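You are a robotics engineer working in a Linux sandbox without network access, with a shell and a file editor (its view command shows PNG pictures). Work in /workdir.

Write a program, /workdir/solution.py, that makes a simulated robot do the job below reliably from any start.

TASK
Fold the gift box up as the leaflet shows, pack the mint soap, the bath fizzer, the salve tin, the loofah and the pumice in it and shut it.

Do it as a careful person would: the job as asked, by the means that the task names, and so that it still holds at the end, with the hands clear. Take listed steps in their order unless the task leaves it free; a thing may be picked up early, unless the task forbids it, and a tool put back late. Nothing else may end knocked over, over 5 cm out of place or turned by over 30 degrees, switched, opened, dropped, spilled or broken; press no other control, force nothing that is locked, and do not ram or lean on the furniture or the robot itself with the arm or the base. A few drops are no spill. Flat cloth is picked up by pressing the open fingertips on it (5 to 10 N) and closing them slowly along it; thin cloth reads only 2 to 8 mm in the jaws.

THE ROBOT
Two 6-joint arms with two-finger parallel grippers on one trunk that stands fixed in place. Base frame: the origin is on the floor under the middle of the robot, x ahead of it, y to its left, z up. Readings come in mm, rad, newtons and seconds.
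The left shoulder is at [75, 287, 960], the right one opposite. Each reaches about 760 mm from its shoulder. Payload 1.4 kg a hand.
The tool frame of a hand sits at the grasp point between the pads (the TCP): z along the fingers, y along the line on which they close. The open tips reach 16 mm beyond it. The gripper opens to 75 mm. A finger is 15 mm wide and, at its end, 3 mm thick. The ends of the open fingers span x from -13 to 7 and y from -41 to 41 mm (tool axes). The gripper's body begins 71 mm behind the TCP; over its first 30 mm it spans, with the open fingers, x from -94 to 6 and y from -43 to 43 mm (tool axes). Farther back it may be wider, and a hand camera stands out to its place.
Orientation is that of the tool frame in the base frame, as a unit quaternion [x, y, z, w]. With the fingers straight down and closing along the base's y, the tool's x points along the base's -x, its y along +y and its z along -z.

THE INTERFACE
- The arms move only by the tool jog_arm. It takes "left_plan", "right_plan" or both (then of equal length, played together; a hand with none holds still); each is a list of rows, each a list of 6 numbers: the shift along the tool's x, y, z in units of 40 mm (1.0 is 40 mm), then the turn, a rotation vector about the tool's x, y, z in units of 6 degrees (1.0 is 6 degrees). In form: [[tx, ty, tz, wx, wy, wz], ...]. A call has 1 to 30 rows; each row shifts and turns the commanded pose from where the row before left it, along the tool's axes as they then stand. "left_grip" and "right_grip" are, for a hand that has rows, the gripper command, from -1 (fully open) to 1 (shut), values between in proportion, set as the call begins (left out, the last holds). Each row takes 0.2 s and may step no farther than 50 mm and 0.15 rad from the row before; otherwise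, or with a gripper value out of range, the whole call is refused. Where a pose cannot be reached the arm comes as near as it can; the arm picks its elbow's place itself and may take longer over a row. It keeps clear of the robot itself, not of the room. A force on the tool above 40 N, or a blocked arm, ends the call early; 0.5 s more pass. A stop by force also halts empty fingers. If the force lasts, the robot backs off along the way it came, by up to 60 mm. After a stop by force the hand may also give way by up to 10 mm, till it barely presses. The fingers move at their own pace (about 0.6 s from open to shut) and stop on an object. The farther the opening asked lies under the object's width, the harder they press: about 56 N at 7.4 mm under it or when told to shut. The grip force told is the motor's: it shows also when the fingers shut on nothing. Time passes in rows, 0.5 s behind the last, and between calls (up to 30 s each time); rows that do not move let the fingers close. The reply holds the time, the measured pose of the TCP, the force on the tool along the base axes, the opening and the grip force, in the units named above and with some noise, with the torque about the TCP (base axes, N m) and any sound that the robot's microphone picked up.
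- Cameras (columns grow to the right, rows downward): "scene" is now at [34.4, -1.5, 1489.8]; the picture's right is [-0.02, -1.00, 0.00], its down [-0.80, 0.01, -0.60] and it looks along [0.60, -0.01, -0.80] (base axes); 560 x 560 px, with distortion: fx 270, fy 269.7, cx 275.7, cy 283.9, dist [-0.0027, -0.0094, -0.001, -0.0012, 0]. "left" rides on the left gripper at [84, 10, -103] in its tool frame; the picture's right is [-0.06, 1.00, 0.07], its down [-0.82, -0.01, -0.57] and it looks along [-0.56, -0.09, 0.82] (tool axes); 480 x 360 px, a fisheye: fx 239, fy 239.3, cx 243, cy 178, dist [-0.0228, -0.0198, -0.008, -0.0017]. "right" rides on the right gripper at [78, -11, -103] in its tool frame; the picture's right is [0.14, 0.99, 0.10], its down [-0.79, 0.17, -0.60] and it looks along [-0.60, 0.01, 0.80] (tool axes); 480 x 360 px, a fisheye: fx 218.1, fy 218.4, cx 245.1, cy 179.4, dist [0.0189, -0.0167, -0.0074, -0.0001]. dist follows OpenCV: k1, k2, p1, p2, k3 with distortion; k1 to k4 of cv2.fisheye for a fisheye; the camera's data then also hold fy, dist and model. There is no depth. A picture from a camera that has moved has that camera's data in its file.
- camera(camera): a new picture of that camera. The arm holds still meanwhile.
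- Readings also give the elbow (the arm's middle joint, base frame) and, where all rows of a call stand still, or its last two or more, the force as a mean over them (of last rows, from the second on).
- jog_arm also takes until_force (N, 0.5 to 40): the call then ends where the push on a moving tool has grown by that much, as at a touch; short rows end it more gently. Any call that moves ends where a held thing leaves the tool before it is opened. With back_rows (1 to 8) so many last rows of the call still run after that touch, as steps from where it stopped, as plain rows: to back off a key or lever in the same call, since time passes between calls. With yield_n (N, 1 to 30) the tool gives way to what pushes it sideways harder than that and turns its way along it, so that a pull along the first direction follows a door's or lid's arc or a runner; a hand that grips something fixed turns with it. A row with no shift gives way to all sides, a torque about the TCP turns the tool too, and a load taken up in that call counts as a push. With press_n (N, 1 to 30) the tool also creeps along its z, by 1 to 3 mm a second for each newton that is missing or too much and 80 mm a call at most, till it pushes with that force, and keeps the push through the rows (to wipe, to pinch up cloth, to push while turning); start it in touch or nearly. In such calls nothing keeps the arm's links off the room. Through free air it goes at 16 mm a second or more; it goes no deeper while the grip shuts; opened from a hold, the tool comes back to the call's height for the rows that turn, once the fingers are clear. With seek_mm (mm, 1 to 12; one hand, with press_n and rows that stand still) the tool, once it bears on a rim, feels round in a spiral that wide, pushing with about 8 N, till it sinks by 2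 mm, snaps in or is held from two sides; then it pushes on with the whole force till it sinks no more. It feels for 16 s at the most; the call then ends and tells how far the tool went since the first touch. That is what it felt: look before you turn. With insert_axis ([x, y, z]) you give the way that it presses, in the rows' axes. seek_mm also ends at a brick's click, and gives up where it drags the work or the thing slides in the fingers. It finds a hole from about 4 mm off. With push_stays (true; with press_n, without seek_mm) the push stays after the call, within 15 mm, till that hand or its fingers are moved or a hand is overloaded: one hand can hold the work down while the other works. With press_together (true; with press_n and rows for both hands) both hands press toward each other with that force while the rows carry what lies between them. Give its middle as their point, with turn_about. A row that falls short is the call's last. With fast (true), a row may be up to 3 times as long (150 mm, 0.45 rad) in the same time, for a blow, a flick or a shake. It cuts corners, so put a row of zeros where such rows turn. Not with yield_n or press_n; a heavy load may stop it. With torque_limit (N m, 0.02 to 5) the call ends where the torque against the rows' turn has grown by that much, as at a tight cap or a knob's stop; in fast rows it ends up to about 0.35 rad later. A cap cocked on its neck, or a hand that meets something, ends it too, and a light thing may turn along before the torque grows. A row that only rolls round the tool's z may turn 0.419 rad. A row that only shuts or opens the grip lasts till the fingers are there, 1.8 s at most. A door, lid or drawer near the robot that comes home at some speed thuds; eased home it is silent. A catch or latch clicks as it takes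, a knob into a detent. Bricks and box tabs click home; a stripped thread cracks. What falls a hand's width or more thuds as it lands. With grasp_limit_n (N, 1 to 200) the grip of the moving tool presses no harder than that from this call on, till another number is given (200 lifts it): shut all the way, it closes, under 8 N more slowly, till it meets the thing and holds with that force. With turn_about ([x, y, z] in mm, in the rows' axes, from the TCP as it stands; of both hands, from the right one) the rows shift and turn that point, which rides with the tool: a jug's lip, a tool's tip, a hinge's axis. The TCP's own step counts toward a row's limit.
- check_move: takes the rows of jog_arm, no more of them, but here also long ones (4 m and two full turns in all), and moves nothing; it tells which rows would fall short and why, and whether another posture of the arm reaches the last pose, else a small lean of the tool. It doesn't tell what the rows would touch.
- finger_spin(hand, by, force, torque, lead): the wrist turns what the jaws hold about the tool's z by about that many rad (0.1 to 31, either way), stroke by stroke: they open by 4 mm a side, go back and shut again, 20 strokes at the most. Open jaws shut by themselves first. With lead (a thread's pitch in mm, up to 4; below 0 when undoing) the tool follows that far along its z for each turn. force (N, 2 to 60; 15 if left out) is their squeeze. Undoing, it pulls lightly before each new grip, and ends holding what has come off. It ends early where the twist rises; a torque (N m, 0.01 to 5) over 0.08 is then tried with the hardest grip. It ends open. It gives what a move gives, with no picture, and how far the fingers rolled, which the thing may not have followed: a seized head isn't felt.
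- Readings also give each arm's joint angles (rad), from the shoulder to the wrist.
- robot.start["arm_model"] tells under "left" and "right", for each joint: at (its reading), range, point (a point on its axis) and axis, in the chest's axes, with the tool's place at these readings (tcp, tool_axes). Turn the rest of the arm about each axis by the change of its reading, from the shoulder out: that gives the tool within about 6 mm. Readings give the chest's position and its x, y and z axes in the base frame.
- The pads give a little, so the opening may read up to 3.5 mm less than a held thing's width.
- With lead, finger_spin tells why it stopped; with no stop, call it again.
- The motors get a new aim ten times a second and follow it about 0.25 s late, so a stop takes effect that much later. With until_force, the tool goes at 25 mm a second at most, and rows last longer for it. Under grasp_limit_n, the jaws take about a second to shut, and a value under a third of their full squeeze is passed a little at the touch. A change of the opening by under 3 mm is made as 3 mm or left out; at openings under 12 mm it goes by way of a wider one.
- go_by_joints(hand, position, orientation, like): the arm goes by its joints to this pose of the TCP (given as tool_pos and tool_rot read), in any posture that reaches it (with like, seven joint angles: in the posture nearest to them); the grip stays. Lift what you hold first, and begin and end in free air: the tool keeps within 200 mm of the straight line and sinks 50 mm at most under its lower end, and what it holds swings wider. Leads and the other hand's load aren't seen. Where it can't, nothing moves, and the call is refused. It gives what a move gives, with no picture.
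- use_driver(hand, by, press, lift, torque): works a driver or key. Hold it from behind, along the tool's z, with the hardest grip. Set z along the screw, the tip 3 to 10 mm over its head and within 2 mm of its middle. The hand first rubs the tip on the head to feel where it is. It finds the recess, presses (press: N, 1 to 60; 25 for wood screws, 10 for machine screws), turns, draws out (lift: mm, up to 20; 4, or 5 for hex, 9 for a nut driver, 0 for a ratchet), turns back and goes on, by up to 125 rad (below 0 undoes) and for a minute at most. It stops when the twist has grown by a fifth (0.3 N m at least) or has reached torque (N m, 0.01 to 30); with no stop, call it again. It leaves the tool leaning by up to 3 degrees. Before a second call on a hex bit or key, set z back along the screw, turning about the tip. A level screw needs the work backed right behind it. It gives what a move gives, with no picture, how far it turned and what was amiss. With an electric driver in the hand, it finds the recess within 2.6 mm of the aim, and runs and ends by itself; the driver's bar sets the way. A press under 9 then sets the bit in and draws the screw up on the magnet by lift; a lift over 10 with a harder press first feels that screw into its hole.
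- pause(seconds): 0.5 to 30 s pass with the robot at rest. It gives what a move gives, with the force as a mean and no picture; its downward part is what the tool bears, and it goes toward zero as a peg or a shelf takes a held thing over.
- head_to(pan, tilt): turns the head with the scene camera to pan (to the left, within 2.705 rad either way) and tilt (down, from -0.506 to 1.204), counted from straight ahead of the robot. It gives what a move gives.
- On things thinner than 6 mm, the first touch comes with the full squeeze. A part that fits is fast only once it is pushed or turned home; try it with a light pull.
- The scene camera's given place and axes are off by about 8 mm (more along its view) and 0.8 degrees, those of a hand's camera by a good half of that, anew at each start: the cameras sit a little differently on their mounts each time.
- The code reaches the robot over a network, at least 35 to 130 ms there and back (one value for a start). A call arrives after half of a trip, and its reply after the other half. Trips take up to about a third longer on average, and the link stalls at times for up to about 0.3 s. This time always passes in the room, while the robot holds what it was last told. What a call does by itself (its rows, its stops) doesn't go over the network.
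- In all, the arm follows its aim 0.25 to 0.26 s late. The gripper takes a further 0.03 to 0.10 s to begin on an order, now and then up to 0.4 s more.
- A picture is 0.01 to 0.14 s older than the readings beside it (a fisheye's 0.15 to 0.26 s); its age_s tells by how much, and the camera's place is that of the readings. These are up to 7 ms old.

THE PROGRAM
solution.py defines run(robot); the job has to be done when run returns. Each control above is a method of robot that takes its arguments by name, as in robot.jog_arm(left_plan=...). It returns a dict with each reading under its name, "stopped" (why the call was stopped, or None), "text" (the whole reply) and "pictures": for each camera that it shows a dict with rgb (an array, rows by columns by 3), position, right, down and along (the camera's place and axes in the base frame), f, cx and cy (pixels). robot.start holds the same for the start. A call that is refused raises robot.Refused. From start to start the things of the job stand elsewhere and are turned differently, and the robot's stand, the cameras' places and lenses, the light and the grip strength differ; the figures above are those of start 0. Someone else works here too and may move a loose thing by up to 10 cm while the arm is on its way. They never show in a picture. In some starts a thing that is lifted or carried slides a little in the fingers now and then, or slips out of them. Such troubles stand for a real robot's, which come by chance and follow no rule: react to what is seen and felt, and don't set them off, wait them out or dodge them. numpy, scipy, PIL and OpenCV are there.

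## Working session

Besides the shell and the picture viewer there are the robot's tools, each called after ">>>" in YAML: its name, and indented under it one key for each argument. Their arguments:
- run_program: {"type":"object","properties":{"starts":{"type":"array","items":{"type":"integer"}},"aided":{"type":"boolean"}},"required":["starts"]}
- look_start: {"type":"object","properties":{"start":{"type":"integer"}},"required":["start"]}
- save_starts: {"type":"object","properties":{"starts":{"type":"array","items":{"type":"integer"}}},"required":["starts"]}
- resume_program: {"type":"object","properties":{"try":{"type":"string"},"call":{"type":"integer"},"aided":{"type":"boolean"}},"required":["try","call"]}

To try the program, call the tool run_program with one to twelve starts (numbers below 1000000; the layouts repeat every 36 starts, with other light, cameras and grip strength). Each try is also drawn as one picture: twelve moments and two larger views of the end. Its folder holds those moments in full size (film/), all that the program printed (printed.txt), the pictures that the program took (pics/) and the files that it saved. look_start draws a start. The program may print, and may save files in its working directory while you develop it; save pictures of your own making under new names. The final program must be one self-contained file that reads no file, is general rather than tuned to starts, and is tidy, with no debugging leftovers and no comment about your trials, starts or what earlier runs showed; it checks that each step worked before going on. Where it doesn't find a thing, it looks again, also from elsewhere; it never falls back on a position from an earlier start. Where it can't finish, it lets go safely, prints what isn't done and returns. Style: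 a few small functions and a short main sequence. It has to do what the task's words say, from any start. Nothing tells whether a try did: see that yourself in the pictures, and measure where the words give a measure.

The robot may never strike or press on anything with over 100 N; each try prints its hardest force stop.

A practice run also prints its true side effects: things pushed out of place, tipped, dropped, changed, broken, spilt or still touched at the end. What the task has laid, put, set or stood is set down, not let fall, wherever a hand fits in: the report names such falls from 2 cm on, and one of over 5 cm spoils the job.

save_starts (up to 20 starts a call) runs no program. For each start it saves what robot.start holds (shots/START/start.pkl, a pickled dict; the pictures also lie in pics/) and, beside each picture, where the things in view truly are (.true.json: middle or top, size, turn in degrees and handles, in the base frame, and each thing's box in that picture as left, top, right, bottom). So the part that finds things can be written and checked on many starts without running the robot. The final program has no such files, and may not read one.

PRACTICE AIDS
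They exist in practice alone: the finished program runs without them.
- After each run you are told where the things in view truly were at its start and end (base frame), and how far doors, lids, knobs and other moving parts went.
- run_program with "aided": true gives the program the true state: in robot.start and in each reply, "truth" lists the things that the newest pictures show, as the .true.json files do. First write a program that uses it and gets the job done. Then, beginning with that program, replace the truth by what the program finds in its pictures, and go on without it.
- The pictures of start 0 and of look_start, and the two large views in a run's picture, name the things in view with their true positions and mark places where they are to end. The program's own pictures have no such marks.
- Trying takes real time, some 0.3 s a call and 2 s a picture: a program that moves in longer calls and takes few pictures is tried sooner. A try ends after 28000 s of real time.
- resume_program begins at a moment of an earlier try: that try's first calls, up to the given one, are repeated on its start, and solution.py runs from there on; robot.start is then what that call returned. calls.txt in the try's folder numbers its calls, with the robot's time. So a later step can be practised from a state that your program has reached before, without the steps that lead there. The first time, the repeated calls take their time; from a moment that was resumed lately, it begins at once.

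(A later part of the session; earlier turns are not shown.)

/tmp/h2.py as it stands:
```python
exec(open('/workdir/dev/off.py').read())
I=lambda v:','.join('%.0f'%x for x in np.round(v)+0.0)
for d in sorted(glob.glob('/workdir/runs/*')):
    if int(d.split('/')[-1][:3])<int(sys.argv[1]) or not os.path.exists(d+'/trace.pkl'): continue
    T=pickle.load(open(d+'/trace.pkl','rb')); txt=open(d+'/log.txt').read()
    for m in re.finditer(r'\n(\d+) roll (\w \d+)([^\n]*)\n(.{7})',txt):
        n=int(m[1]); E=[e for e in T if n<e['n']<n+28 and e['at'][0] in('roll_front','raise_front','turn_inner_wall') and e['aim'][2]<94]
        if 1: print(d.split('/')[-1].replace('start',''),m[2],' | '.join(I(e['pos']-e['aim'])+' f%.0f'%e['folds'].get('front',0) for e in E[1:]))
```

```bash
cd /workdir; cat dev/plan.py dev/job.py
```

```text
STATIONS = np.array(list(product(range(240, 481, 12), range(20, 401, 19), (*range(-40, 111, 10), 25, 35, 45))), float)
TIGHT, ENOUGH, AMPLE = -8.0, 5.0, 20.0


class Rehearsal:
    """Stands in for the rig and only notes where a motion takes the hands and the card."""

    def __init__(self, motion, folds):
        self.scenes, self.shapes = [{}], [folds]
        motion(self)

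    def expect(self, folds):
        self.shapes.append({**self.shapes[0], **{name: angle for name, (angle, _) in folds.items()}})

    def review(self, _, folds, *others):
        self.expect(folds)

    def go(self, hand, *aims, **_):
        for aim in aims:
            self.scenes.append({**self.scenes[-1], hand: aim})

    def approach(self, hand, aim, *_):
        self.go(hand, aim)

    def park(self, hand):
        self.scenes.append({other: aim for other, aim in self.scenes[-1].items() if other != hand})

    def lag(self, _):
        return np.zeros(3)

    def arrived(self, *_):
        return True

    def __getattr__(self, _):
        return lambda *_, **__: None

    travel, clicked = go, arrived


def aim_slack(belief, hand, aim, R, p):
    """The slack at an aim in each of many frames; the pose that a hard push commands must clear the plate too."""
    pose = aim.pose(R, p)
    if np.linalg.norm(aim.force) < 10:
        return belief.slack(hand, *pose)
    command = pose_for(hand, flexed(hand, belief.joints(hand, *pose), R @ aim.force, aim.point))
    return np.minimum(belief.slack(hand, *pose), off_plate(hand, *command).min(-1) + 4)


def card_off_plate(folds, stations):
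    """How far the card's raised parts keep from the robot's plate, under which they would catch, at each station."""
    rim, (R, p) = placed(folds, RIM_PANEL[::3], RIM_POINT[::3]), station_frames(stations, 0)
    return (R[:, 0] @ rim[rim[:, 2] > 40].T).min(1, initial=0) + p[:, 0] - PLATE_FRONT + 6


def leeway(rig, motion, stations, hopeless=0):
    """How far (degrees or mm) the arms keep from their limits and from each other in a motion, at each station."""
    (R, p), rehearsal = station_frames(stations, rig.belief.get("box")[2]), Rehearsal(motion, rig.belief.folds())
    least, scenes = np.full(len(stations), AMPLE), rehearsal.scenes
    for folds in rehearsal.shapes[1:]:
        least = np.minimum(least, card_off_plate(folds, stations))
    for before, scene in zip(scenes, scenes[1:]):
        alive = np.nonzero(least > hopeless)[0]
        for hand, aim in scene.items():
            if aim is not before.get(hand) and len(alive):
                least[alive] = np.minimum(least[alive], aim_slack(rig.belief, hand, aim, R[alive], p[alive]))
                if aim.force[2] < -10:
                    least[alive] -= 99 * (rig.table.least(rig.table.inside, aim.place[None], stations[alive]) < 4)
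    for scene in scenes:
        alive = np.nonzero(least > hopeless)[0]
        if len(scene) == 2 and len(alive):
            arms = [arm_balls(hand, *aim.pose(R[alive], p[alive])) for hand, aim in scene.items()]
            least[alive] = np.minimum(least[alive], gap(*arms))
    return least


def room_at(rig, stations, front=20):
    """A leeway for keeping the box off other things and on the table, which it needs under it from u = front on."""
    rim = placed(rig.belief.folds(), RIM_PANEL[::3], RIM_POINT[::3])
    feet = np.array([(front, 60, 0), (front, -60, 0), (76, 60, 0), (76, -60, 0)], float)
    clear, inside = rig.table.least(rig.table.clear, rim, stations), rig.table.least(rig.table.inside, feet, stations)
    plate = np.interp(card_off_plate(rig.belief.folds(), stations), (-20, 0, 13), (0, 7, AMPLE))
    return np.min([np.interp(clear, (-24, 6, 32), (0, 7, AMPLE)), (inside + 4) * (inside > 0), plate], 0)


def station_now(rig):
    return rig.belief.get("box")[None, [0, 1, 3]]


def leeways_here(rig, ways):
    return np.array([leeway(rig, way, station_now(rig), TIGHT)[0] for way in ways])


def wall_grip(side, flip, ahead, u=10, height=29):
    """An aim that has a standing side wall between the fingers."""
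    return Aim((u, 96.5 * SIDE[side], height), turn("y", -ahead) @ hand_turn(90 - 90 * flip))


def take_wall(rig, hand, grip, angle=90):
    """Close a hand on a side wall."""
    above = grip.shifted(0, np.sign(grip.place[1]) * 40 * cos(angle), 0)
    rig.approach(hand, above.shifted(0, 0, 110 - grip.place[2]), 38)
    rig.go(hand, above.shifted(0, 0, 60 - grip.place[2]))
    rig.settle(hand, 3)
    rig.go(hand, above.shifted(0, 0, 12), above)
    rig.grip(hand, SHUT)
    rig.check(hand, 1.0, 5.0)


def leave_wall(rig, hand, grip, folds):
    rig.grip(hand, 30)
    rig.go(hand, grip.shifted(0, 0, 110 - grip.place[2]))
    rig.review(rig.picture(hand), folds)


def carries(rig, start):
    """For each station the least room on the way from a start, the leeway of the best carry there and its (hand, side, grip)."""
    legs = [start + share * (STATIONS - start) for share in np.linspace(0.2, 1, 5)]
    best, ways = np.zeros(len(STATIONS)), np.full(len(STATIONS), None)
    for hand, side, flip, ahead in product(SIDE, SIDE, (1, -1), (0, 15, -15, 30, -30)):
        grip = wall_grip(side, flip, ahead)

        def holding(rig):
            rig.go(hand, grip, grip.shifted(0, 0, 80))

        at_start = leeway(rig, holding, start[None])[0]
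        if rig.belief.folds()[side + " side"] > 55 and at_start > 0:
            score = np.min([leeway(rig, holding, leg) for leg in legs], 0).clip(max=at_start)
            for k in np.nonzero(score > best + 1)[0]:
                best[k], ways[k] = score[k], (hand, side, grip)
    return np.min([room_at(rig, leg) for leg in legs], 0), best, ways


def carry(rig, hand, side, grip, station):
    """Lift the box a little by a side wall and set it down at a station."""
    angle = rig.belief.folds()[side + " side"]
    take_wall(rig, hand, grip, angle)
    height, way = rig.belief.get("box")[2], np.linspace(station_now(rig)[0], station, 6)
    rig.go(hand, *[grip.shifted(0, 0, 6).within(*frame) for frame in zip(*station_frames(way, height))], frame=BASE, speed=120)
    rig.belief.mean[rig.belief.at["box"]] = np.insert(station, 2, height)
    rig.go(hand, grip)
    leave_wall(rig, hand, grip, {side + " side": (angle, 1.5 if angle > 80 else 6)})


def carry_toward(rig, targets):
    """Carry the box to the first target that it can get to, or to where another grip takes over; tells whether it did."""
    start = station_now(rig)[0]
    room, direct, ways = carries(rig, start)
    for target in targets if direct.any() else ():
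        needed = min(room_at(rig, vec(start, target)).min() - 1, 7)
        score = direct * (room >= needed) * (STATIONS == target).all(1)
        if score.max() < ENOUGH:
            more_room, onward, _ = carries(rig, target)
            score = np.minimum(direct, onward) * (np.minimum(room, more_room) >= needed)
        if score.max() > 1:
            carry(rig, *ways[score.argmax()], STATIONS[score.argmax()])
            return True
    return False


def bring_box(rig, steps, front):
    """Carry the box toward where the first step, and as many as may be of the next ones, can be done.

    Tells whether the box was moved.
    """
    stations = np.r_[station_now(rig), STATIONS[room_at(rig, STATIONS, front) > 0]]
    least, score = room_at(rig, stations, front), np.zeros(len(stations))
    for ways in steps:
        first = ways is steps[0]
        alive = np.nonzero(least > (0 if first else ENOUGH + 1))[0]
        if len(alive):
            least[alive] = np.minimum(least[alive], np.max([leeway(rig, way, stations[alive]) for way in ways], 0))
        score += 3 * least.clip(min=0) if first else np.where(least > ENOUGH + 1, least - 4, 0)
    score -= 0.002 * np.linalg.norm((stations - stations[0]) * (1, 1, 3), axis=1)
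    if score[0] > max(0.8 * score.max() - 4, 0):
        return False
    return carry_toward(rig, stations[score > 0][np.argsort(-score[score > 0])][:40])


def make_room(rig, steps, front):
    """Move the box until the first of some steps is within reach; gives the leeway of each of that step's ways."""
    for _ in range(5):
        if min(leeways_here(rig, steps[0]).max(), room_at(rig, station_now(rig), front)[0]) >= ENOUGH or not bring_box(rig, steps, front):
            break
    scores = leeways_here(rig, steps[0])
    if scores.max() <= TIGHT:
        raise Unfinished("there is no room to work on the box")
    return scores


def perform(rig, name, steps, front):
    """Do the first of some steps on a panel, in the best way of those tried least."""
    scores = make_room(rig, steps, front)
    keys = [[(name, way.func), (name, way.func, k)] for k, way in enumerate(steps[0])]
    usable = np.nonzero(scores >= min(scores.max(), ENOUGH))[0]
    k = max(usable, key=lambda k: min(scores[k], 2 * ENOUGH) - 0.01 * k - AMPLE * sum(rig.tries[key] for key in keys[k]))
    rig.tries.update(keys[k])
    steps[0][k](rig)


def recover(rig, outcomes=({},)):
    """After a stop: get the hands free and find the box again."""
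    for _ in range(4):
        try:
            rig.let_go()
            return rig.overview(outcomes)
        except Stopped:
            continue
    raise Unfinished("the hands do not come free")


HINGES = {"left side": ((0, 96.5), (0, 1), 49.5), "right side": ((0, -96.5), (0, -1), 49.5),
          "left wing": ((205, 91.5), (0, 1), 40.8), "right wing": ((205, -91.5), (0, -1), 40.8),
          "flap": ((268.5, 0), (1, 0), 40.5)}
SETTING_TIME = 10
SPRING = 0.59
OVERBEND = {"side": 152.5, "wing": 157, "flap": 122}
CLOSED = {"back": (88, 1), "lid": (93, 6), "flap": (86, 2)}
AJAR = {"back": (48, 10), "lid": (40, 15)}
SPRUNG = {"front": (50, 8), "top": (48, 10), "inner": (15, 20)}
FLAT = {"front": (18, 10), "top": (0, 3), "inner": (0, 3)}


def astride(name, flip, lean, inset, tilt, opening=OPEN, press=0, lift=0, share=0):
    """An aim across a hinge, tilted inward about the inner fingertip, which stands so far inside the hinge."""
    hinge, out = (vec(*part, 0) for part in HINGES[name][:2])
    down = vec(0, 0, -1)
    R = turn(np.cross(down, out), tilt) @ np.array([np.cross(flip * out, down), flip * out, down]).T
    R, along = R @ turn("y", lean), vec(0, flip * share, 0)
    corner = TIP - (5 * np.sign(lean), flip * (opening / 2 + 3), 0)
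    return Aim(hinge - inset * out + (0, 0, CARD + lift) + R @ along, R, press * down, corner + along)


def lift_edge(rig, hand, flip, lean, name, folds):
    """Start a crease: one finger holds the card down, the other catches the panel's edge, and the hand tilts."""
    width, angle = HINGES[name][2], max(folds[name], 0)
    at, (share, press) = partial(astride, name, flip, lean, 73 - width * cos(angle)), (12, 24) if angle < 6 else (0, 19)
    rig.approach(hand, at(-2.3, lift=70))
    rig.go(hand, at(-2.3, lift=6 + width * sin(angle)))
    rig.settle(hand)
    rig.go(hand, at(-2.3), at(-2.3, press=press, share=share), speed=50)
    rig.feel_floor(hand)
    rig.go(hand, at(-2.3, 70, press, share=share), grip=50, grasp_limit_n=17)
    rig.go(hand, at(30, 56, press), speed=50)
    rig.go(hand, at(33, press=8), grip=OPEN, speed=80)
    rig.go(hand, at(0, press=3), at(0), at(0, lift=70))
    rig.review(rig.picture(hand), {name: (15 + angle, 12)})


def scoop_up(rig, hand, flip, lean, name, folds):
    """Get a finger under a raised panel, pinch the panel upright and bend it a little beyond."""
    at, inward = partial(astride, name, flip, lean, 5), -vec(*HINGES[name][1], 0) * np.interp(folds[name], (35, 60), (0, 10))
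    rig.approach(hand, at(-2.3, lift=70))
    rig.go(hand, at(-2.3, lift=12 + 50 * sin(folds[name])).shifted(*inward))
    rig.settle(hand)
    rig.go(hand, at(-8, 56, lift=7).shifted(*inward), grip=56)
    rig.go(hand, at(-15, 30, lift=8), at(-15, 3, lift=2), at(-15, 3, 3, 2), grip=SHUT, grasp_limit_n=40)
    rig.grip(hand, SHUT, 40)
    rig.go(hand, at(0, 3, 3, 2), at(30, 3, 3, 3))
    rig.pause(2)
    rig.go(hand, at(-10, 3, 2, 2), at(-10, 3, lift=2))
    rig.grip(hand, 36)
    rig.go(hand, at(0, 3, lift=70))
    rig.review(rig.picture(hand), {name: (66, 10)})


def bend_over(rig, hand, flip, lean, name, folds):
    """Pinch a standing panel and hold it bent far over, since card springs back; the hand may brush the wall opposite."""
    def at(fold, depth=18, press=0):
        R = astride(name, flip, lean, 0, fold - 90).R
        return Aim((*HINGES[name][0], CARD / 2), R, (0, 0, -press), TIP + (0, 0, depth))

    most = OVERBEND[name.split()[-1]]
    start, rest = max(folds[name], 75), SPRING * most
    brushed = [wall for wall, angle in folds.items() if "side" in name and "side" in wall and angle > 80]
    rig.approach(hand, at(90, 100), 44)
    rig.go(hand, at(start, 60))
    rig.settle(hand)
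    rig.go(hand, at(start))
    rig.grip(hand, SHUT, 45)
    rig.check(hand, 1.0, 6.0)
    rig.go(hand, at(90, press=4), at(most - 25, press=4), at(most, press=4))
    rig.pause(SETTING_TIME)
    rig.go(hand, at(most - 25, press=3), at(rest, press=2), at(rest))
    rig.grip(hand, 30)
    rig.go(hand, at(rest, 60), at(90, 100))
    ears = {ear: (-14, 6) for ear in FOLDS if PANELS[ear][0] in (name, *brushed)}
    rig.review(rig.picture(hand), {**dict.fromkeys(brushed, (88, 7)), name: (rest, 3), **ears})


def crease_ways(name, folds=None):
    folds = folds or {name: 70}
    motion = lift_edge if folds[name] < 22 else scoop_up if folds[name] < 55 else bend_over
    movable = max(folds.values()) >= 55
    leans = (0, 10, -10) if motion is bend_over else (0,) if movable else (0, 12, -12, 22, -22)
    return [partial(motion, hand=hand, flip=flip, lean=lean, name=name, folds=folds) for lean, hand, flip in product(leans, SIDE, (1, -1))]


def hold_down(rig, hand, spot):
    """Pin the box to the table with shut fingertips."""
    rig.approach(hand, spot.shifted(0, 0, 90), SHUT)
    rig.go(hand, spot.shifted(0, 0, 17), spot, spot.pressing(18))
    rig.feel_floor(hand)


def let_up(rig, hand, spot):
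    rig.go(hand, spot, spot.shifted(*(vec(0, 0, 50) - 50 * spot.R[:, 2])))
    rig.park(hand)


def spot(u, v, *orientation):
    return Aim((u, v, CARD), hand_turn(*orientation))


def pushing(yaw, direction, slant=0):
    """A hand leant just so far along a push that the tapering fingers' front slants no more than given."""
    R = hand_turn(yaw)
    taper = np.degrees(np.arctan(max(-R[:, 0] @ direction, 0) + 0.3 * abs(R[:, 1] @ direction)))
    return turn(np.cross(direction, (0, 0, 1)), max(taper - slant, 0)) @ R


def tuck_ear(rig, hand, held, name, angle, yaw):
    """Sweep an ear far round with shut fingers, then set its side upright again.

    At first only the fingers' tip touches the ear, low down; a higher push would tip the side in and jam the ear.
    """
    side, end, _ = name.split()
    s, e = SIDE[side], 1 if end == "back" else -1

    def at(sweep, lift=0):
        radius, height = np.interp(sweep, (45, 115), (45, 40)), np.interp(sweep, (30, 75, 110), (12, 32, 35))
        place = (e * (73.2 + radius * cos(sweep)), s * (100 - radius * sin(sweep)), height + lift)
        return Aim(place, pushing(s * yaw, -vec(e * sin(sweep), s * cos(sweep), 0), np.interp(sweep, (65, 95, 148), (-4, 18, 35))))

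    def beside(v, w, push=0):
        return Aim((e * 50, s * v, w), at(0).R, (0, -s * push, 0))

    hold_down(rig, OTHER[hand], held)
    start = min(angle, -10) - 32
    rig.approach(hand, at(start, 80), SHUT)
    rig.go(hand, at(start))
    rig.go(hand, *[at(sweep) for sweep in np.linspace(start, 158 + 10 * e, 9)[1:]], speed=80)
    rig.pause(3)
    likely = 88 + 4 * e if rig.arrived(hand, 21) else 55
    rig.go(hand, at(110), at(62), at(62, 55), speed=80)
    rig.go(hand, beside(135, 75), beside(135, 38))
    rig.go(hand, beside(98, 38, 1.5), beside(125, 38), beside(110, 110), speed=80)
    close = rig.picture(hand)
    rig.park(hand)
    let_up(rig, OTHER[hand], held)
    rig.review(close, {name: (likely, 12), side + " side": (88, 2)})


def ear_ways(name, folds=None):
    angle = folds[name] if folds else -14
    yaws = (0, 25, 50, 85, -25) if "back" in name else (75, 100, 130, 160, 55, 35)
    holds = [(hand, spot(0, -10 * s, s * yaw, 10, 35 * s)) for yaw in (10, -20, 50) for hand, s in SIDE.items()]
    holds += [("left", spot(-160, -60, *turned)) for turned in ((0, 35), (60, 38, 9), (30, 30, -27), (-75, 20, 36))]
    holds += [("left", spot(180, -70, 0, 20, 36)), ("left", spot(-36, -49, 108, 31, -19))]
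    return [partial(tuck_ear, hand=hand, held=held, name=name, angle=angle, yaw=yaw) for yaw in yaws for hand, held in holds]


def pitched(aim, u, degrees, lift):
    """An aim as it lies when the box is tipped about its floor's edge at u."""
    R, edge = turn("y", degrees), vec(u, 0, 0)
    return aim.within(R, edge - R @ edge + (0, 0, lift))


def tip_over(rig, hand, grip, name, degrees):
    """Start the front or back wall's crease by tipping the box over it, against the table."""
    u = np.sign(degrees) * 76.5
    take_wall(rig, hand, grip)
    rig.go(hand, *[pitched(grip, u, share * degrees, 7) for share in (0.2, 0.45, 0.7, 1)], speed=60)
    rig.pause(SETTING_TIME)
    rig.go(hand, pitched(grip, u, degrees / 2, 4), grip)
    leave_wall(rig, hand, grip, {name: (20, 8)})


def tip_ways(name, folds=None):
    leans, degrees = ((-16, -8, 0), -48) if name == "front" else ((26, 34, 16), 62)
    return [partial(tip_over, hand=hand, grip=wall_grip(side, 1, lean, -25, CARD + 1), name=name, degrees=degrees)
            for hand, side, lean in product(SIDE, SIDE, leans)]


def press_top(rig, hand, top):
    """Feel about for the rolled wall's top and keep pressing on it; tells whether it was found."""
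    for shift in (0, -4, 4, -8):
        aim = top.shifted(shift, 0, 0)
        rig.go(hand, aim.shifted(0, 0, 10))
        rig.settle(hand)
        rig.go(hand, aim, aim.pressing(16), speed=60)
        if rig.arrived(hand, 12):
            rig.go(hand, aim.pressing(16 if rig.clicked() else 23), speed=60)
            return True
        rig.go(hand, aim, aim.shifted(0, 0, 12))
    return False


def rolled(rig):
    """The folds of the rolled front wall; its top counts as home only if the tabs were heard to click."""
    top = 81 if rig.clicked() else 75
    return {"front": (89, 1), "top": (top, 0), "inner": (180 - top, 0), "left side": (89, 1), "right side": (89, 1),
            "left front ear": (90, 0), "right front ear": (90, 0)}


def fork(flip, lean, finger, u, w, tilt, opening, push=0, press=0):
    """An aim across the front wall for the outer fingertip (-1), the inner one (1) or their middle."""
    across = finger * opening / 2 + 2 * (finger > 0)
    return Aim((u, 45 * flip, w), hand_turn(-90 * flip, lean, flip * tilt), (push, 0, -press), TIP + (0, flip * across, 0))


def pinch_home(rig, hand, held, flip, lean):
    """Pinch the rolled wall together while the other hand presses its tabs home."""
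    helper, top, middle = OTHER[hand], Aim((-72, -65 * flip, 53), held.R), partial(fork, flip, lean, 0, -72)
    rig.go(hand, middle(8, 1, 0))
    rig.grip(hand, SHUT)
    rig.go(helper, held, held.shifted(0, -20 * flip, 70), top.shifted(0, 0, 18))
    rig.check(hand, 5.5, 20)
    rig.expect(rolled(rig))
    rig.look(helper)
    rig.grip(hand, SHUT, 9)
    press_top(rig, helper, top)
    rig.grip(hand, 30)
    rig.go(helper, top, top.shifted(15, -35 * flip, 60))
    rig.park(helper)
    rig.go(hand, middle(105, 10, 0))
    rig.review(rig.picture(hand), rolled(rig))


def raise_front(rig, hand, outer):
    """Catch the long front panel under its edge and hold it upright for a while; it springs back about half way."""
    rig.go(hand, outer(-186, 10, 2, OPEN))
    rig.go(hand, outer(-174, 14, 6, OPEN), outer(-166, 27, 10, OPEN, 1), outer(-145, 51, 20, OPEN, 2), outer(-120, 68, 22, OPEN, 2), speed=80)
    rig.go(hand, outer(-99, 76, 15, 50, 2), outer(-80, 78, 12, 50, 2.5), grip=50)
    rig.expect({"front": (46, 4) if rig.arrived(hand, 15) else (15, 8)})
    rig.check_place(hand, 15)
    rig.pause(3)
    rig.go(hand, outer(-138, 58, 15, 50), outer(-165, 72, 0, 50), outer(-170, 115, -4, 50))


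def turn_inner_wall(rig, hand, inner, bent):
    """Push the front panel upright again and on by its edge, as hard as it takes to fold the inner wall over.

    A panel that is bent already is met lower down and more gently.
    """
    def at(u, w, tilt, opening, push=0, press=0):
        return inner(u, min(w, 63) if bent else w, tilt, opening, push * (0.45 if bent else 1), press)

    rig.go(hand, inner(-167, 115, -9, 0), inner(-167, 95, -9, 0), grip=SHUT)
    rig.go(hand, at(-167, 54, -9, 0))
    rig.go(hand, at(-150, 56, 0, 0, 1), at(-131, 70, 10, 0, 1.5), speed=80)
    rig.go(hand, at(-105, 83, 18, 42, 2), at(-75, 90, 24, 42, 4), speed=80, grip=42)
    for push in (5, 7.5, 10):
        rig.go(hand, at(-60, 87, 27, 42, push), speed=60)
        if rig.lag(hand)[0] < 7:
            rig.expect(SPRUNG)
            break
    back = np.minimum(rig.lag(hand) + 2, 0)
    rig.go(hand, at(-53, 79, 30, 42, push, 0.5 * push).shifted(*back), at(-43, 67, 30, 42, 0.5 * push, push).shifted(*back),
           at(-40, 53, 20, 42, 0, push + 2), speed=80)
    rig.check_place(hand, 15)


def roll_front(rig, hand, held, flip, lean, folds):
    """Raise the front wall, roll the inner wall over the ears and lock it."""
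    outer, inner = (partial(fork, flip, lean, finger) for finger in (-1, 1))
    hold_down(rig, OTHER[hand], held)
    rig.travel(hand, outer(-150, 110, 0, OPEN).shifted(0, 140 * flip, 0), grip=OPEN)
    rig.expect({"front": (max(folds["front"], 28), 12)})
    rig.approach(hand, outer(-186, 110, 0, OPEN))
    if folds["front"] < 34:
        raise_front(rig, hand, outer)
    turn_inner_wall(rig, hand, inner, folds["top"] > 25)
    rig.go(hand, outer(-82, 30, 8, 42, 0, 8), outer(-81, 18, 3, 42, 0, 6), speed=80)
    rig.expect({"inner": (40, 20)})
    rig.grip(hand, 27)
    rig.go(hand, outer(-80, 8, 0, 27, 1, 6))
    pinch_home(rig, hand, held, flip, lean)


def forking_ways(motion, **details):
    return [partial(motion, hand=hand, flip=flip, lean=lean, held=spot(25, -10 * flip, yaw * flip, ahead, 34 * flip), **details)
            for lean in (10, 20, 27, 33) for hand, flip in SIDE.items() for yaw, ahead in ((10, 10), (45, -10), (105, 20))]


def roll_ways(name, folds=None):
    return forking_ways(roll_front, folds=folds or {"front": 20, "top": 0})


def pinch_again(rig, hand, held, flip, lean):
    above = fork(flip, lean, 0, -68, 110, 0, 0)
    rig.approach(OTHER[hand], held.shifted(0, 0, 90), SHUT)
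    rig.go(OTHER[hand], held)
    rig.travel(hand, above.shifted(-60, 140 * flip, 0))
    rig.approach(hand, above, 50)
    pinch_home(rig, hand, held, flip, lean)


def lock_tabs(rig, hand, top):
    """Press the tabs home; if no top is felt, the wall may have sprung open."""
    rig.approach(hand, top.shifted(0, 0, 50), SHUT)
    others = [] if press_top(rig, hand, top) else [{**SPRUNG, "inner": (50, 15)}]
    rig.go(hand, top, top.shifted(0, 0, 60))
    rig.review(rig.picture(hand), rolled(rig), *others)


def lock_ways(name, folds=None):
    return [partial(lock_tabs, hand=hand, top=Aim((-71, 0, 53), hand_turn(yaw, ahead)))
            for ahead, yaw, hand in product((0, 15), (0, -40, 40), SIDE)] + forking_ways(pinch_again)


def shut_lid(rig, hand, flip, back, lid):
    """One hand forks the front wall, as a stop and as a shoehorn for the flap; the other brings the lid over."""
    s, helper = SIDE[hand], OTHER[hand]

    def horn(tilt, opening, press=0, push=0, lift=0, out=0):
        return Aim((-68.5 - out, -10 * flip, 52.5 + lift), turn("y", -tilt) @ hand_turn(-90 * flip, 3), (push, 0, -press),
                   (0, flip * opening / 2, 7))

    def on_lid(back, lid, push=0, press=0):
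        (R, t), lean = panel_frames({"back": back, "lid": lid})["lid"], hand_turn(-90 * s, 10, -22 * s)
        if back + lid < 65:
            return Aim(R @ vec(270, 0, 0) + t, lean, (-push, 0, 0), (0, -4 * s, -2))
        return Aim(R @ vec(250, 0, 0) + t, lean, R @ vec(0, 0, push) - (0, 0, press), (0, -2 * s, 16))

    rig.approach(helper, horn(45, 30, lift=70), 30)
    rig.go(helper, horn(45, 30, lift=25))
    rig.settle(helper)
    rig.go(helper, horn(45, 30), horn(45, 30, 4))
    rig.go(helper, horn(45, 22, 9, 2), grip=22, grasp_limit_n=7)
    below = on_lid(max(back - 10, 9), lid)
    rig.travel(hand, below.shifted(35, 0, 105), grip=SHUT, grasp_limit_n=200)
    rig.resync(hand)
    rig.go(hand, below.shifted(35, 0, 0))
    rig.go(hand, below, *[on_lid(angle, lid, 3) for angle in np.linspace(back + 2, 60, 3)], speed=80)
    rig.go(hand, on_lid(75, lid, 2), on_lid(90, lid, 1.5), on_lid(90, max(lid, 12), 1.5), speed=80)
    rig.go(hand, *[on_lid(88, max(lid, angle), 1, 0.5) for angle in (30, 42, 52)], speed=60)
    rig.go(helper, horn(45, 22, 5))
    rig.go(hand, on_lid(87, 62, 1, 1), on_lid(87, 70, 1, 1), speed=60)
    rig.check_place(hand, 28)
    rig.go(helper, horn(32, 22, 5), horn(20, 22, 5), speed=60)
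    rig.go(hand, on_lid(87, 77, 2, 2), on_lid(87, 84, 2, 2), speed=50)
    rig.go(helper, horn(25, 22), horn(25, 22, lift=30, out=16), speed=60)
    rig.go(helper, horn(25, 22, lift=70, out=70))
    rig.go(hand, on_lid(90, 90, 0, 4), on_lid(90, 90, 0, 12), speed=50)
    rig.check_place(hand, 22)
    rig.pause(SETTING_TIME)
    rig.go(hand, on_lid(90, 90), on_lid(90, 90).shifted(0, 0, 130))
    rig.review(rig.picture(helper), CLOSED, AJAR)


def shut_ways(name, folds=None):
    back, lid = (folds["back"], folds["lid"]) if folds else (20, 0)
    return [partial(shut_lid, hand=hand, flip=flip, back=back, lid=lid) for hand, flip in product(SIDE, (1, -1))]
```

```bash
cd /workdir; cat dev/dbg.py | head -150; dev/T 106_43 800-812; python3 /tmp/h2.py 103; cat dev/P; ls runs/106_start43/pics | tail -70 | tr '\n' ' '
```

```text
import zlib, traceback, pickle, copy, base64, time
np.set_printoptions(precision=1,suppress=True,linewidth=200)
SHORT={'front wall':'front','wall top':'top','inner wall':'inner','back wall':'back','lid flap':'flap','left lid wing':'left wing','right lid wing':'right wing'}
ABBR=lambda k:''.join(w[0] for w in k.split()) if ' ' in k else k
class Spy:
    def __init__(s,robot): s.r=robot; s.Refused=robot.Refused; s.T={}; s.cur={}; s.n=0; s.snd=[]; s.start=s.note(robot.start)
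    def note(s,r):
        s.cur={t['name']:t for t in r.get('truth',[])}; s.T.update(s.cur)
        for k,v in r.items():
            if 'out of reach' in k or (k=='stopped' and v): say('  !!',s.n,k if k!='stopped' else '',str(v).replace('stopped in ','')[:62],nl='')
            if 'sound' in k or 'hear' in k: say('~~',s.n,v,nl='')
        return r
    def __getattr__(s,k):
        def f(**kw):
            r=getattr(s.r,k)(**kw); s.n+=1; return s.note(r)
        return f
LOG=[]; DES=[15]; LAST={}
def say(*a,nl='\n'):
    with open('log.txt','a') as f: print(nl+str(a[0]),*a[1:],file=f,end=' ')
def tfolds(T):
    return {SHORT.get(k[9:],k[9:]):t['now'] for k,t in T.items() if 'now' in t}
def tbox(rig):
    b=rig.robot.cur.get('gift box')
    if not b: return ''
    R,p=rig.belief.box(); d=np.round(R.T@(vec(*b['centre'])-p-vec(0,0,1.5))).astype(int)
    return f"{d} {((b['yaw']+90-rig.belief.get('box')[3]+180)%360-180) if 'yaw' in b else 99:.1f}"+(f" tilt{b['tilt']}" if b.get('tilt') else '')
def newbox(rig):
    t=tbox(rig); o=LAST.get('box'); LAST['box']=t or o; return '' if t==o else t
def sh(rig,h=None,tag=''):
    R,p=rig.belief.box(); o=[]
    for h in ([h] if h else SIDE):
        o+=[h[0],np.round(R.T@(rig.aim[h].place-p)).astype(int),np.round(rig.where(h)).astype(int),'F',np.round(R.T@rig.reading[h+'_ft_force']).astype(int),f'w{rig.opening(h):.0f}','L',np.round(np.degrees(np.arcsin((R.T@rig.belief.tool(h,rig.joints(h))[1])[:2,2]))).astype(int)]
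    o+=[f'DESYNC{h[0]}{d:.0f}' for h in SIDE for d in [np.linalg.norm(rig.felt_command(h)[0]-rig.command[h][0])] if d>DES[0]]
    g=gap(*[arm_balls(h,*rig.read_pose(h)) for h in SIDE]); o+=[f'gap{g:.0f}'] if g<25 else []
    say(rig.robot.n,tag,*o,'|',newbox(rig),' '.join(f'{ABBR(k)}={v:.1f}' if abs(v)<10 else f'{ABBR(k)}={v:.0f}' for k,v in sorted(tfolds(rig.robot.cur).items()) if abs(v-LAST.get(k,0))>.7)); LAST.update({k:v for k,v in tfolds(rig.robot.cur).items() if abs(v-LAST.get(k,0))>.7})
_see=Belief.see_box; _pic=Rig.picture; _move=Rig.move
SEE=[0.6]; TRACE=[]; RIG=[]; VERB=[1]
def picture(rig,cam):
    v=_pic(rig,cam); LOG.append(dict(n=rig.robot.n,name=cam,pic=v.lens,tool=rig.read_pose(cam) if cam in SIDE else None,before=(rig.belief.mean.copy(),rig.belief.cov.copy()),truth=dict(rig.robot.cur),T=dict(rig.robot.T),off=getattr(rig,'off',None),where=[f.name for f in traceback.extract_stack()[-7:-1]],q={h:rig.joints(h) for h in SIDE},w={h:rig.opening(h) for h in SIDE})); v.index=len(LOG)-1; return v
def see_box(b,view,*a,**k):
    LOG[view.index].setdefault('fits',[]).append((b.mean.copy(),b.cov.copy())); LOG[view.index]['before']=LOG[view.index]['fits'][0]
    r=_see(b,view,*a,**k); LOG[view.index]['after']=b.mean.copy(); LOG[view.index].setdefault('shares',[]).append(r)
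    if r<SEE[0] and view.index and len(LOG[view.index]['shares'])==1: say(f'<{view.name[0]}#{view.index}:{100*r:.0f}>',nl='')
    return r
def where(self, hand, point=None):
    (p, R), (box_R, box_p) = self.belief.tool(hand, self.joints(hand)), self.belief.box()
    return box_R.T @ (p + R @ (self.aim[hand].point if point is None else vec(*point)) - box_p)
Rig.where=where
def move(rig,paths,*a,**k):
    r=_move(rig,paths,*a,**k)
    R,p=rig.belief.box()
    for h in paths: TRACE.append(dict(n=rig.robot.n,h=h,at=[(f.name,f.line) for f in traceback.extract_stack()[-5:-1] if f.name not in('go','move','travel')][-1],aim=R.T@(rig.aim[h].place-p),pos=rig.where(h),F=R.T@rig.reading[h+'_ft_force'],push=R.T@rig.aim[h].force,w=rig.opening(h),folds=tfolds(rig.robot.T),box=tbox(rig)))
    if VERB[0]: sh(rig,list(paths)[0] if len(paths)==1 else None)
    return r
Belief.see_box=see_box; Rig.picture=picture; Rig.move=move
MARKS={}
def mark(rig,name,loud=1):
    rig.reading=rig.robot.pause(seconds=0.5)
    MARKS[name]=copy.deepcopy(dict({k:v for k,v in rig.__dict__.items() if k not in('tries','robot','reading','belief','aim','table','packed')},packed=[t.__dict__ for t in rig.packed],table=rig.table and {k:np.asarray(v).clip(-120,127).astype(np.int8) if k!='board' else v for k,v in rig.table.__dict__.items()},n=rig.robot.n,T=rig.robot.T,belief=rig.belief.__dict__,aim={h:a.__dict__ for h,a in rig.aim.items()}))
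    if loud: say('== mark',name,rig.robot.n,f"t={rig.reading['time_s']:.0f}")
def begin(robot):
    rig=Rig(Spy(robot)); RIG[:]=[rig]
    if RESUME:
        m=pickle.loads(zlib.decompress(base64.b64decode(RESUME))); rig.robot.n=m.pop('n'); rig.robot.T=m.pop('T'); rig.belief.__dict__.update(m.pop('belief')); rig.aim={h:Aim(**a) for h,a in m.pop('aim').items()}; t=m.pop('table'); rig.table=Table.__new__(Table); rig.table.__dict__.update({k:v.astype(float) for k,v in (t or {}).items()}); rig.packed=[Treat(**t) for t in m.pop('packed',[]) or []] if not isinstance(m.get('packed'),int) else [Treat((0,0,0),0,40,40)]*5*m.pop('packed'); rig.__dict__.update(m)
    return rig
def run(robot):
    rig=begin(robot)
    try: main(rig)
    except (Unfinished,SystemError) as e: say('END',e)
    except Exception: say(traceback.format_exc()[-700:])
    finally:
        pickle.dump(LOG,open('log.pkl','wb')); pickle.dump(TRACE,open('trace.pkl','wb')); pickle.dump(MARKS,open('marks.pkl','wb'))
_perform=perform; _carry=carry; _pause=Rig.pause; _recover=recover; _review=Rig.review; _transfer=transfer; _fold=fold
def recover(rig,*a):
    import sys
    say('RECOVER',str(sys.exc_info()[1])[:25]); _recover(rig,*a); say(changes(rig),nl='')
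def carry(rig,hand,side,grip,station):
    mark(rig,str(rig.robot.n+1),0); say(rig.robot.n,'carry',hand[0]+side[0],station.astype(int)); _carry(rig,hand,side,grip,station)
def told(way):
    def f(rig):
        if isinstance(rig,Rig):
            mark(rig,str(rig.robot.n+1),0)
            say(rig.robot.n,way.func.__name__.split('_')[0],*[ABBR(v) if k=='name' else v[0].upper() if k=='hand' else v for k,v in way.keywords.items() if k in('hand','name','yaw','lean') and (v!=0 or k=='yaw')])
        way(rig)
    f.func=way.func
    return f
def changes(rig,th=3,bel=1):
    B=rig.belief.folds(); T=tfolds(rig.robot.T); o=[]
    for k in FOLDS:
        t=T.get(k,0) if T else B[k]
        if abs(t-LAST.get(k,0))>th or bel and abs(B[k]-LAST.get('b'+k,0))>th:
            o.append(f'{ABBR(k)}={t:.0f}'+(f'/{B[k]:.0f}' if bel and abs(B[k]-t)>3.5 else '')); LAST[k]=t
            if bel: LAST['b'+k]=B[k]
    return ' '.join(o)
def review(rig,*a):
    _review(rig,*a); b=rig.robot.cur.get('gift box'); say('>',changes(rig),nl='')
    if b and hasattr(rig,'off'):
        d=vec(*b['centre'],b['yaw']+90)-rig.belief.get('box')-rig.off; d[3]=(d[3]+180)%360-180
        if np.hypot(*d[:2])>7 or abs(d[3])>3 or abs(d[2])>7: say('ERR',np.round(d).astype(int),nl='')
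        rig.off=rig.off+0.4*d
BUDGET=[999]
def perform(rig,name,steps,*a,**k):
    BUDGET[0]-=1
    if BUDGET[0]<0: raise SystemError('budget')
    return _perform(rig,name,[[told(w) for w in steps[0]],*steps[1:]],*a,**k)
def pause(rig,s):
    _pause(rig,s)
    if s>1 and VERB[0]: say('(',changes(rig,9,0),')',nl='')
Rig.pause=pause; Rig.review=review
ITEMS=('pumice','mint soap','loofah','salve tin','bath fizzer')
def nearest(rig,place):
    R,p=rig.belief.box(); c=[(np.linalg.norm((d:=R.T@(vec(*t['centre'])-p-rig.off[:3])-place)[:2]),n,d,t) for n,t in rig.robot.cur.items() if n in ITEMS]
    if not c: return ''
    _,n,d,t=min(c); return f"{n[:4]} {np.round(d).astype(int)} y{(t.get('yaw',0)-rig.belief.get('box')[3])%180:.0f}"+(f" tilt{t['tilt']}" if t.get('tilt') else '')
_si=slipped_in
def slipped_in(rig):
    r=_si(rig); say('slipped',*['%.0f%s'%(100*t.score,nearest(rig,t.place)[:1]) for t in r]); return r
def transfer(rig,t,o,hand,pick,put):
    say(rig.robot.n,'take',hand,np.round(t.place).astype(int),f'{t.length}x{t.width} y{t.heading%180:.0f} s{t.score:.2f} lean{np.degrees(np.arccos(-pick.R[2,2])):.0f}',nearest(rig,t.place))
    _transfer(rig,t,o,hand,pick,put); say('put',np.round(put.place[:2]).astype(int),nearest(rig,put.place)[4:],nl='')
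803 l -153,-103,50 d 0,-1,4 F -1,0,1 w75  [-3 1 2] -0.2
804 l -153,-103,50 d 0,1,-1 F 1,1,0 w75  
805 l -153,-103,22 d 0,-2,2 F -1,-2,0 w75  
807 l -153,-103,80 d 0,-1,-4 F 3,6,-2 w44  
810 l -83,-50,185 d 13,22,1 F -2,-4,1 w35  
811 l 326,107,196 d 14,12,58 F -4,4,-4 w35  
812 r -714,81,196 d 0,1,-1 F 0,0,0 w30  
103_28 R 20 16,2,9 f11 | 21,1,7 f11
103_28 R 27 17,0,7 f11 | 20,0,9 f11
103_28 R 27 16,2,9 f10 | 20,0,10 f10
103_28 R 33 15,-1,6 f10 | 20,-4,7 f10
103_28 R 33 16,0,8 f10 | 22,0,11 f10
103_28 R 20 17,4,8 f10 | 21,0,10 f10
103_28 R 20 16,1,6 f10 | 20,0,10 f10
103_28 R 27 16,2,8 f10 | 20,1,11 f10
103_28 R 27 19,2,12 f10 | 21,0,9 f10
103_28 R 33 14,0,6 f10 | 23,0,9 f10
103_29 R 10 2,-3,-2 f52 | 0,-3,2 f83 | 0,0,4 f44 | 5,-2,-1 f60 | -4,-3,-2 f85 | 7,-3,7 f90 | 0,0,-1 f83 | 10,-1,-3 f90 | 10,-3,4 f89
103_30 R 27 -2,-2,1 f50 | 6,0,3 f88 | 2,0,3 f47 | 7,-1,1 f62 | 7,-2,6 f90 | 3,-3,6 f91 | -3,0,-6 f87 | 3,-1,-1 f88 | 4,-1,1 f89
103_31 R 27 -3,1,1 f50 | 4,1,3 f88 | 2,-1,3 f47 | 7,0,1 f63 | 7,-2,5 f90 | 4,-3,4 f91 | -3,-2,-5 f86 | 2,-1,0 f88 | 3,-2,2 f89
103_35 R 20 3,-4,-4 f53 | -2,-4,-2 f84 | 2,1,4 f45 | 3,1,2 f60 | -6,-2,-4 f85 | 4,-6,4 f90 | 1,-2,-3 f87 | 8,-1,0 f88 | 9,-1,1 f89
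103_41 R 20 2,0,3 f53 | 5,0,4 f87 | 0,-1,4 f47 | 7,0,0 f62 | 10,-1,9 f90 | 9,-1,11 f91 | 7,0,18 f91
103_41 R 20 18,1,11 f42 | 16,0,9 f58
103_41 R 20 17,1,10 f38 | 18,1,9 f38
103_41 R 20 19,0,12 f37 | 17,1,8 f39
103_41 R 20 19,2,12 f37 | 19,1,9 f37
103_41 R 20 17,2,11 f37 | 20,1,10 f37
103_41 R 20 18,1,12 f37 | 20,0,9 f37
103_41 R 20 18,1,12 f37 | 19,0,9 f37
103_41 R 20 18,1,12 f37 | 20,0,10 f37
103_41 R 20 17,1,11 f37 | 19,0,9 f37
104_41 R 20 12,0,3 f51 | 20,0,19 f84 | 26,0,27 f83 | 16,0,17 f87
104_41 R 27 12,0,2 f52 | 24,0,21 f77 | 27,-1,28 f80 | 11,-1,19 f77
104_41 R 20 13,0,3 f41 | 25,1,23 f76 | 28,3,30 f80 | 13,0,18 f78
106_36 R 20 3,-1,1 f55 | 4,-1,2 f88 | 2,-1,4 f48 | 8,0,1 f64 | 7,-1,8 f90 | 6,0,10 f91 | 3,2,16 f90
106_36 R 27 5,-2,-1 f52 | 4,-1,7 f84 | 6,0,9 f90 | -9,1,-7 f90 | 2,-1,0 f90 | 1,-1,3 f90
106_37 R 27 -3,2,2 f50 | 3,1,2 f87 | 1,-1,3 f46 | 7,0,2 f63 | 6,1,5 f90 | 4,0,5 f91 | -2,-2,-3 f87 | 2,-2,3 f90 | 2,-1,5 f90
106_39 R 20 -1,1,2 f52 | 6,1,5 f87 | 0,0,3 f47 | 7,0,0 f62 | 8,-2,7 f90 | 4,-2,7 f91 | 4,0,13 f91 | 7,0,32 f91 | 7,0,42 f91
106_39 R 27 4,0,0 f51 | 5,-2,6 f79 | 8,0,10 f85 | -10,1,-8 f83 | 2,-2,-3 f90 | 2,-1,1 f89
106_43 R 27 0,-2,0 f51 | 4,-1,4 f85 | 1,0,2 f46 | 5,-1,0 f62 | 8,-3,5 f90 | 3,-4,6 f91 | -2,-2,-6 f88 | 3,-2,0 f88 | 4,-2,0 f89
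106_53 R 20 -6,-1,1 f48 | 5,0,3 f87 | 0,0,3 f47 | 6,0,1 f62 | 8,-1,8 f90 | 8,0,11 f91 | -3,2,-6 f86 | 3,0,-1 f88 | 4,0,2 f89
106_58 R 33 -2,-1,2 f51 | 5,0,4 f87 | 0,1,3 f47 | 6,-1,0 f63 | 7,-3,6 f90 | 4,-3,6 f91 | -2,-3,-7 f87 | 3,-2,-4 f88 | 0,-3,-2 f88
#!/usr/bin/env python3
import cv2,glob,sys,os
sys.path.insert(0,'/workdir/dev')
from mont import mont
run=sorted(glob.glob('/workdir/runs/*'))[-1] if sys.argv[1]=='-' else glob.glob(f'/workdir/runs/*{sys.argv[1]}*')[-1]
f=sorted(glob.glob(run+'/pics/*.png')); ix=[int(a) for a in sys.argv[2:]]
if not ix: print([(i,os.path.basename(x)[:-4]) for i,x in enumerate(f)]); sys.exit()
im=[cv2.imread(f[i]) for i in ix]
mont([cv2.resize(i[170:350,160:400],(480,360),interpolation=cv2.INTER_CUBIC) if i.shape[0]==560 else i for i in im],min(3,len(ix)) if len(ix)!=4 else 2,'/tmp/a.png',1,[os.path.basename(f[i]) for i in ix])
875_scene.json 875_scene.png 877_scene.json 877_scene.png 880_right.json 880_right.png 883_right.json 883_right.png 886_right.json 886_right.png 891_left.json 891_left.png 895_left.json 895_left.png 900_scene.json 900_scene.png 902_scene.json 902_scene.png 905_right.json 905_right.png 908_right.json 908_right.png 911_right.json 911_right.png 916_left.json 916_left.png 920_left.json 920_left.png 925_scene.json 925_scene.png 927_scene.json 927_scene.png 930_right.json 930_right.png 933_right.json 933_right.png 936_right.json 936_right.png 941_left.json 941_left.png 945_left.json 945_left.png 950_scene.json 950_scene.png 952_scene.json 952_scene.png 955_right.json 955_right.png 958_right.json 958_right.png 961_right.json 961_right.png 966_left.json 966_left.png 970_left.json 970_left.png 975_scene.json 975_scene.png 977_scene.json 977_scene.png 980_right.json 980_right.png 983_right.json 983_right.png 986_right.json 986_right.png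 991_left.json 991_left.png 995_left.json 995_left.png 
```

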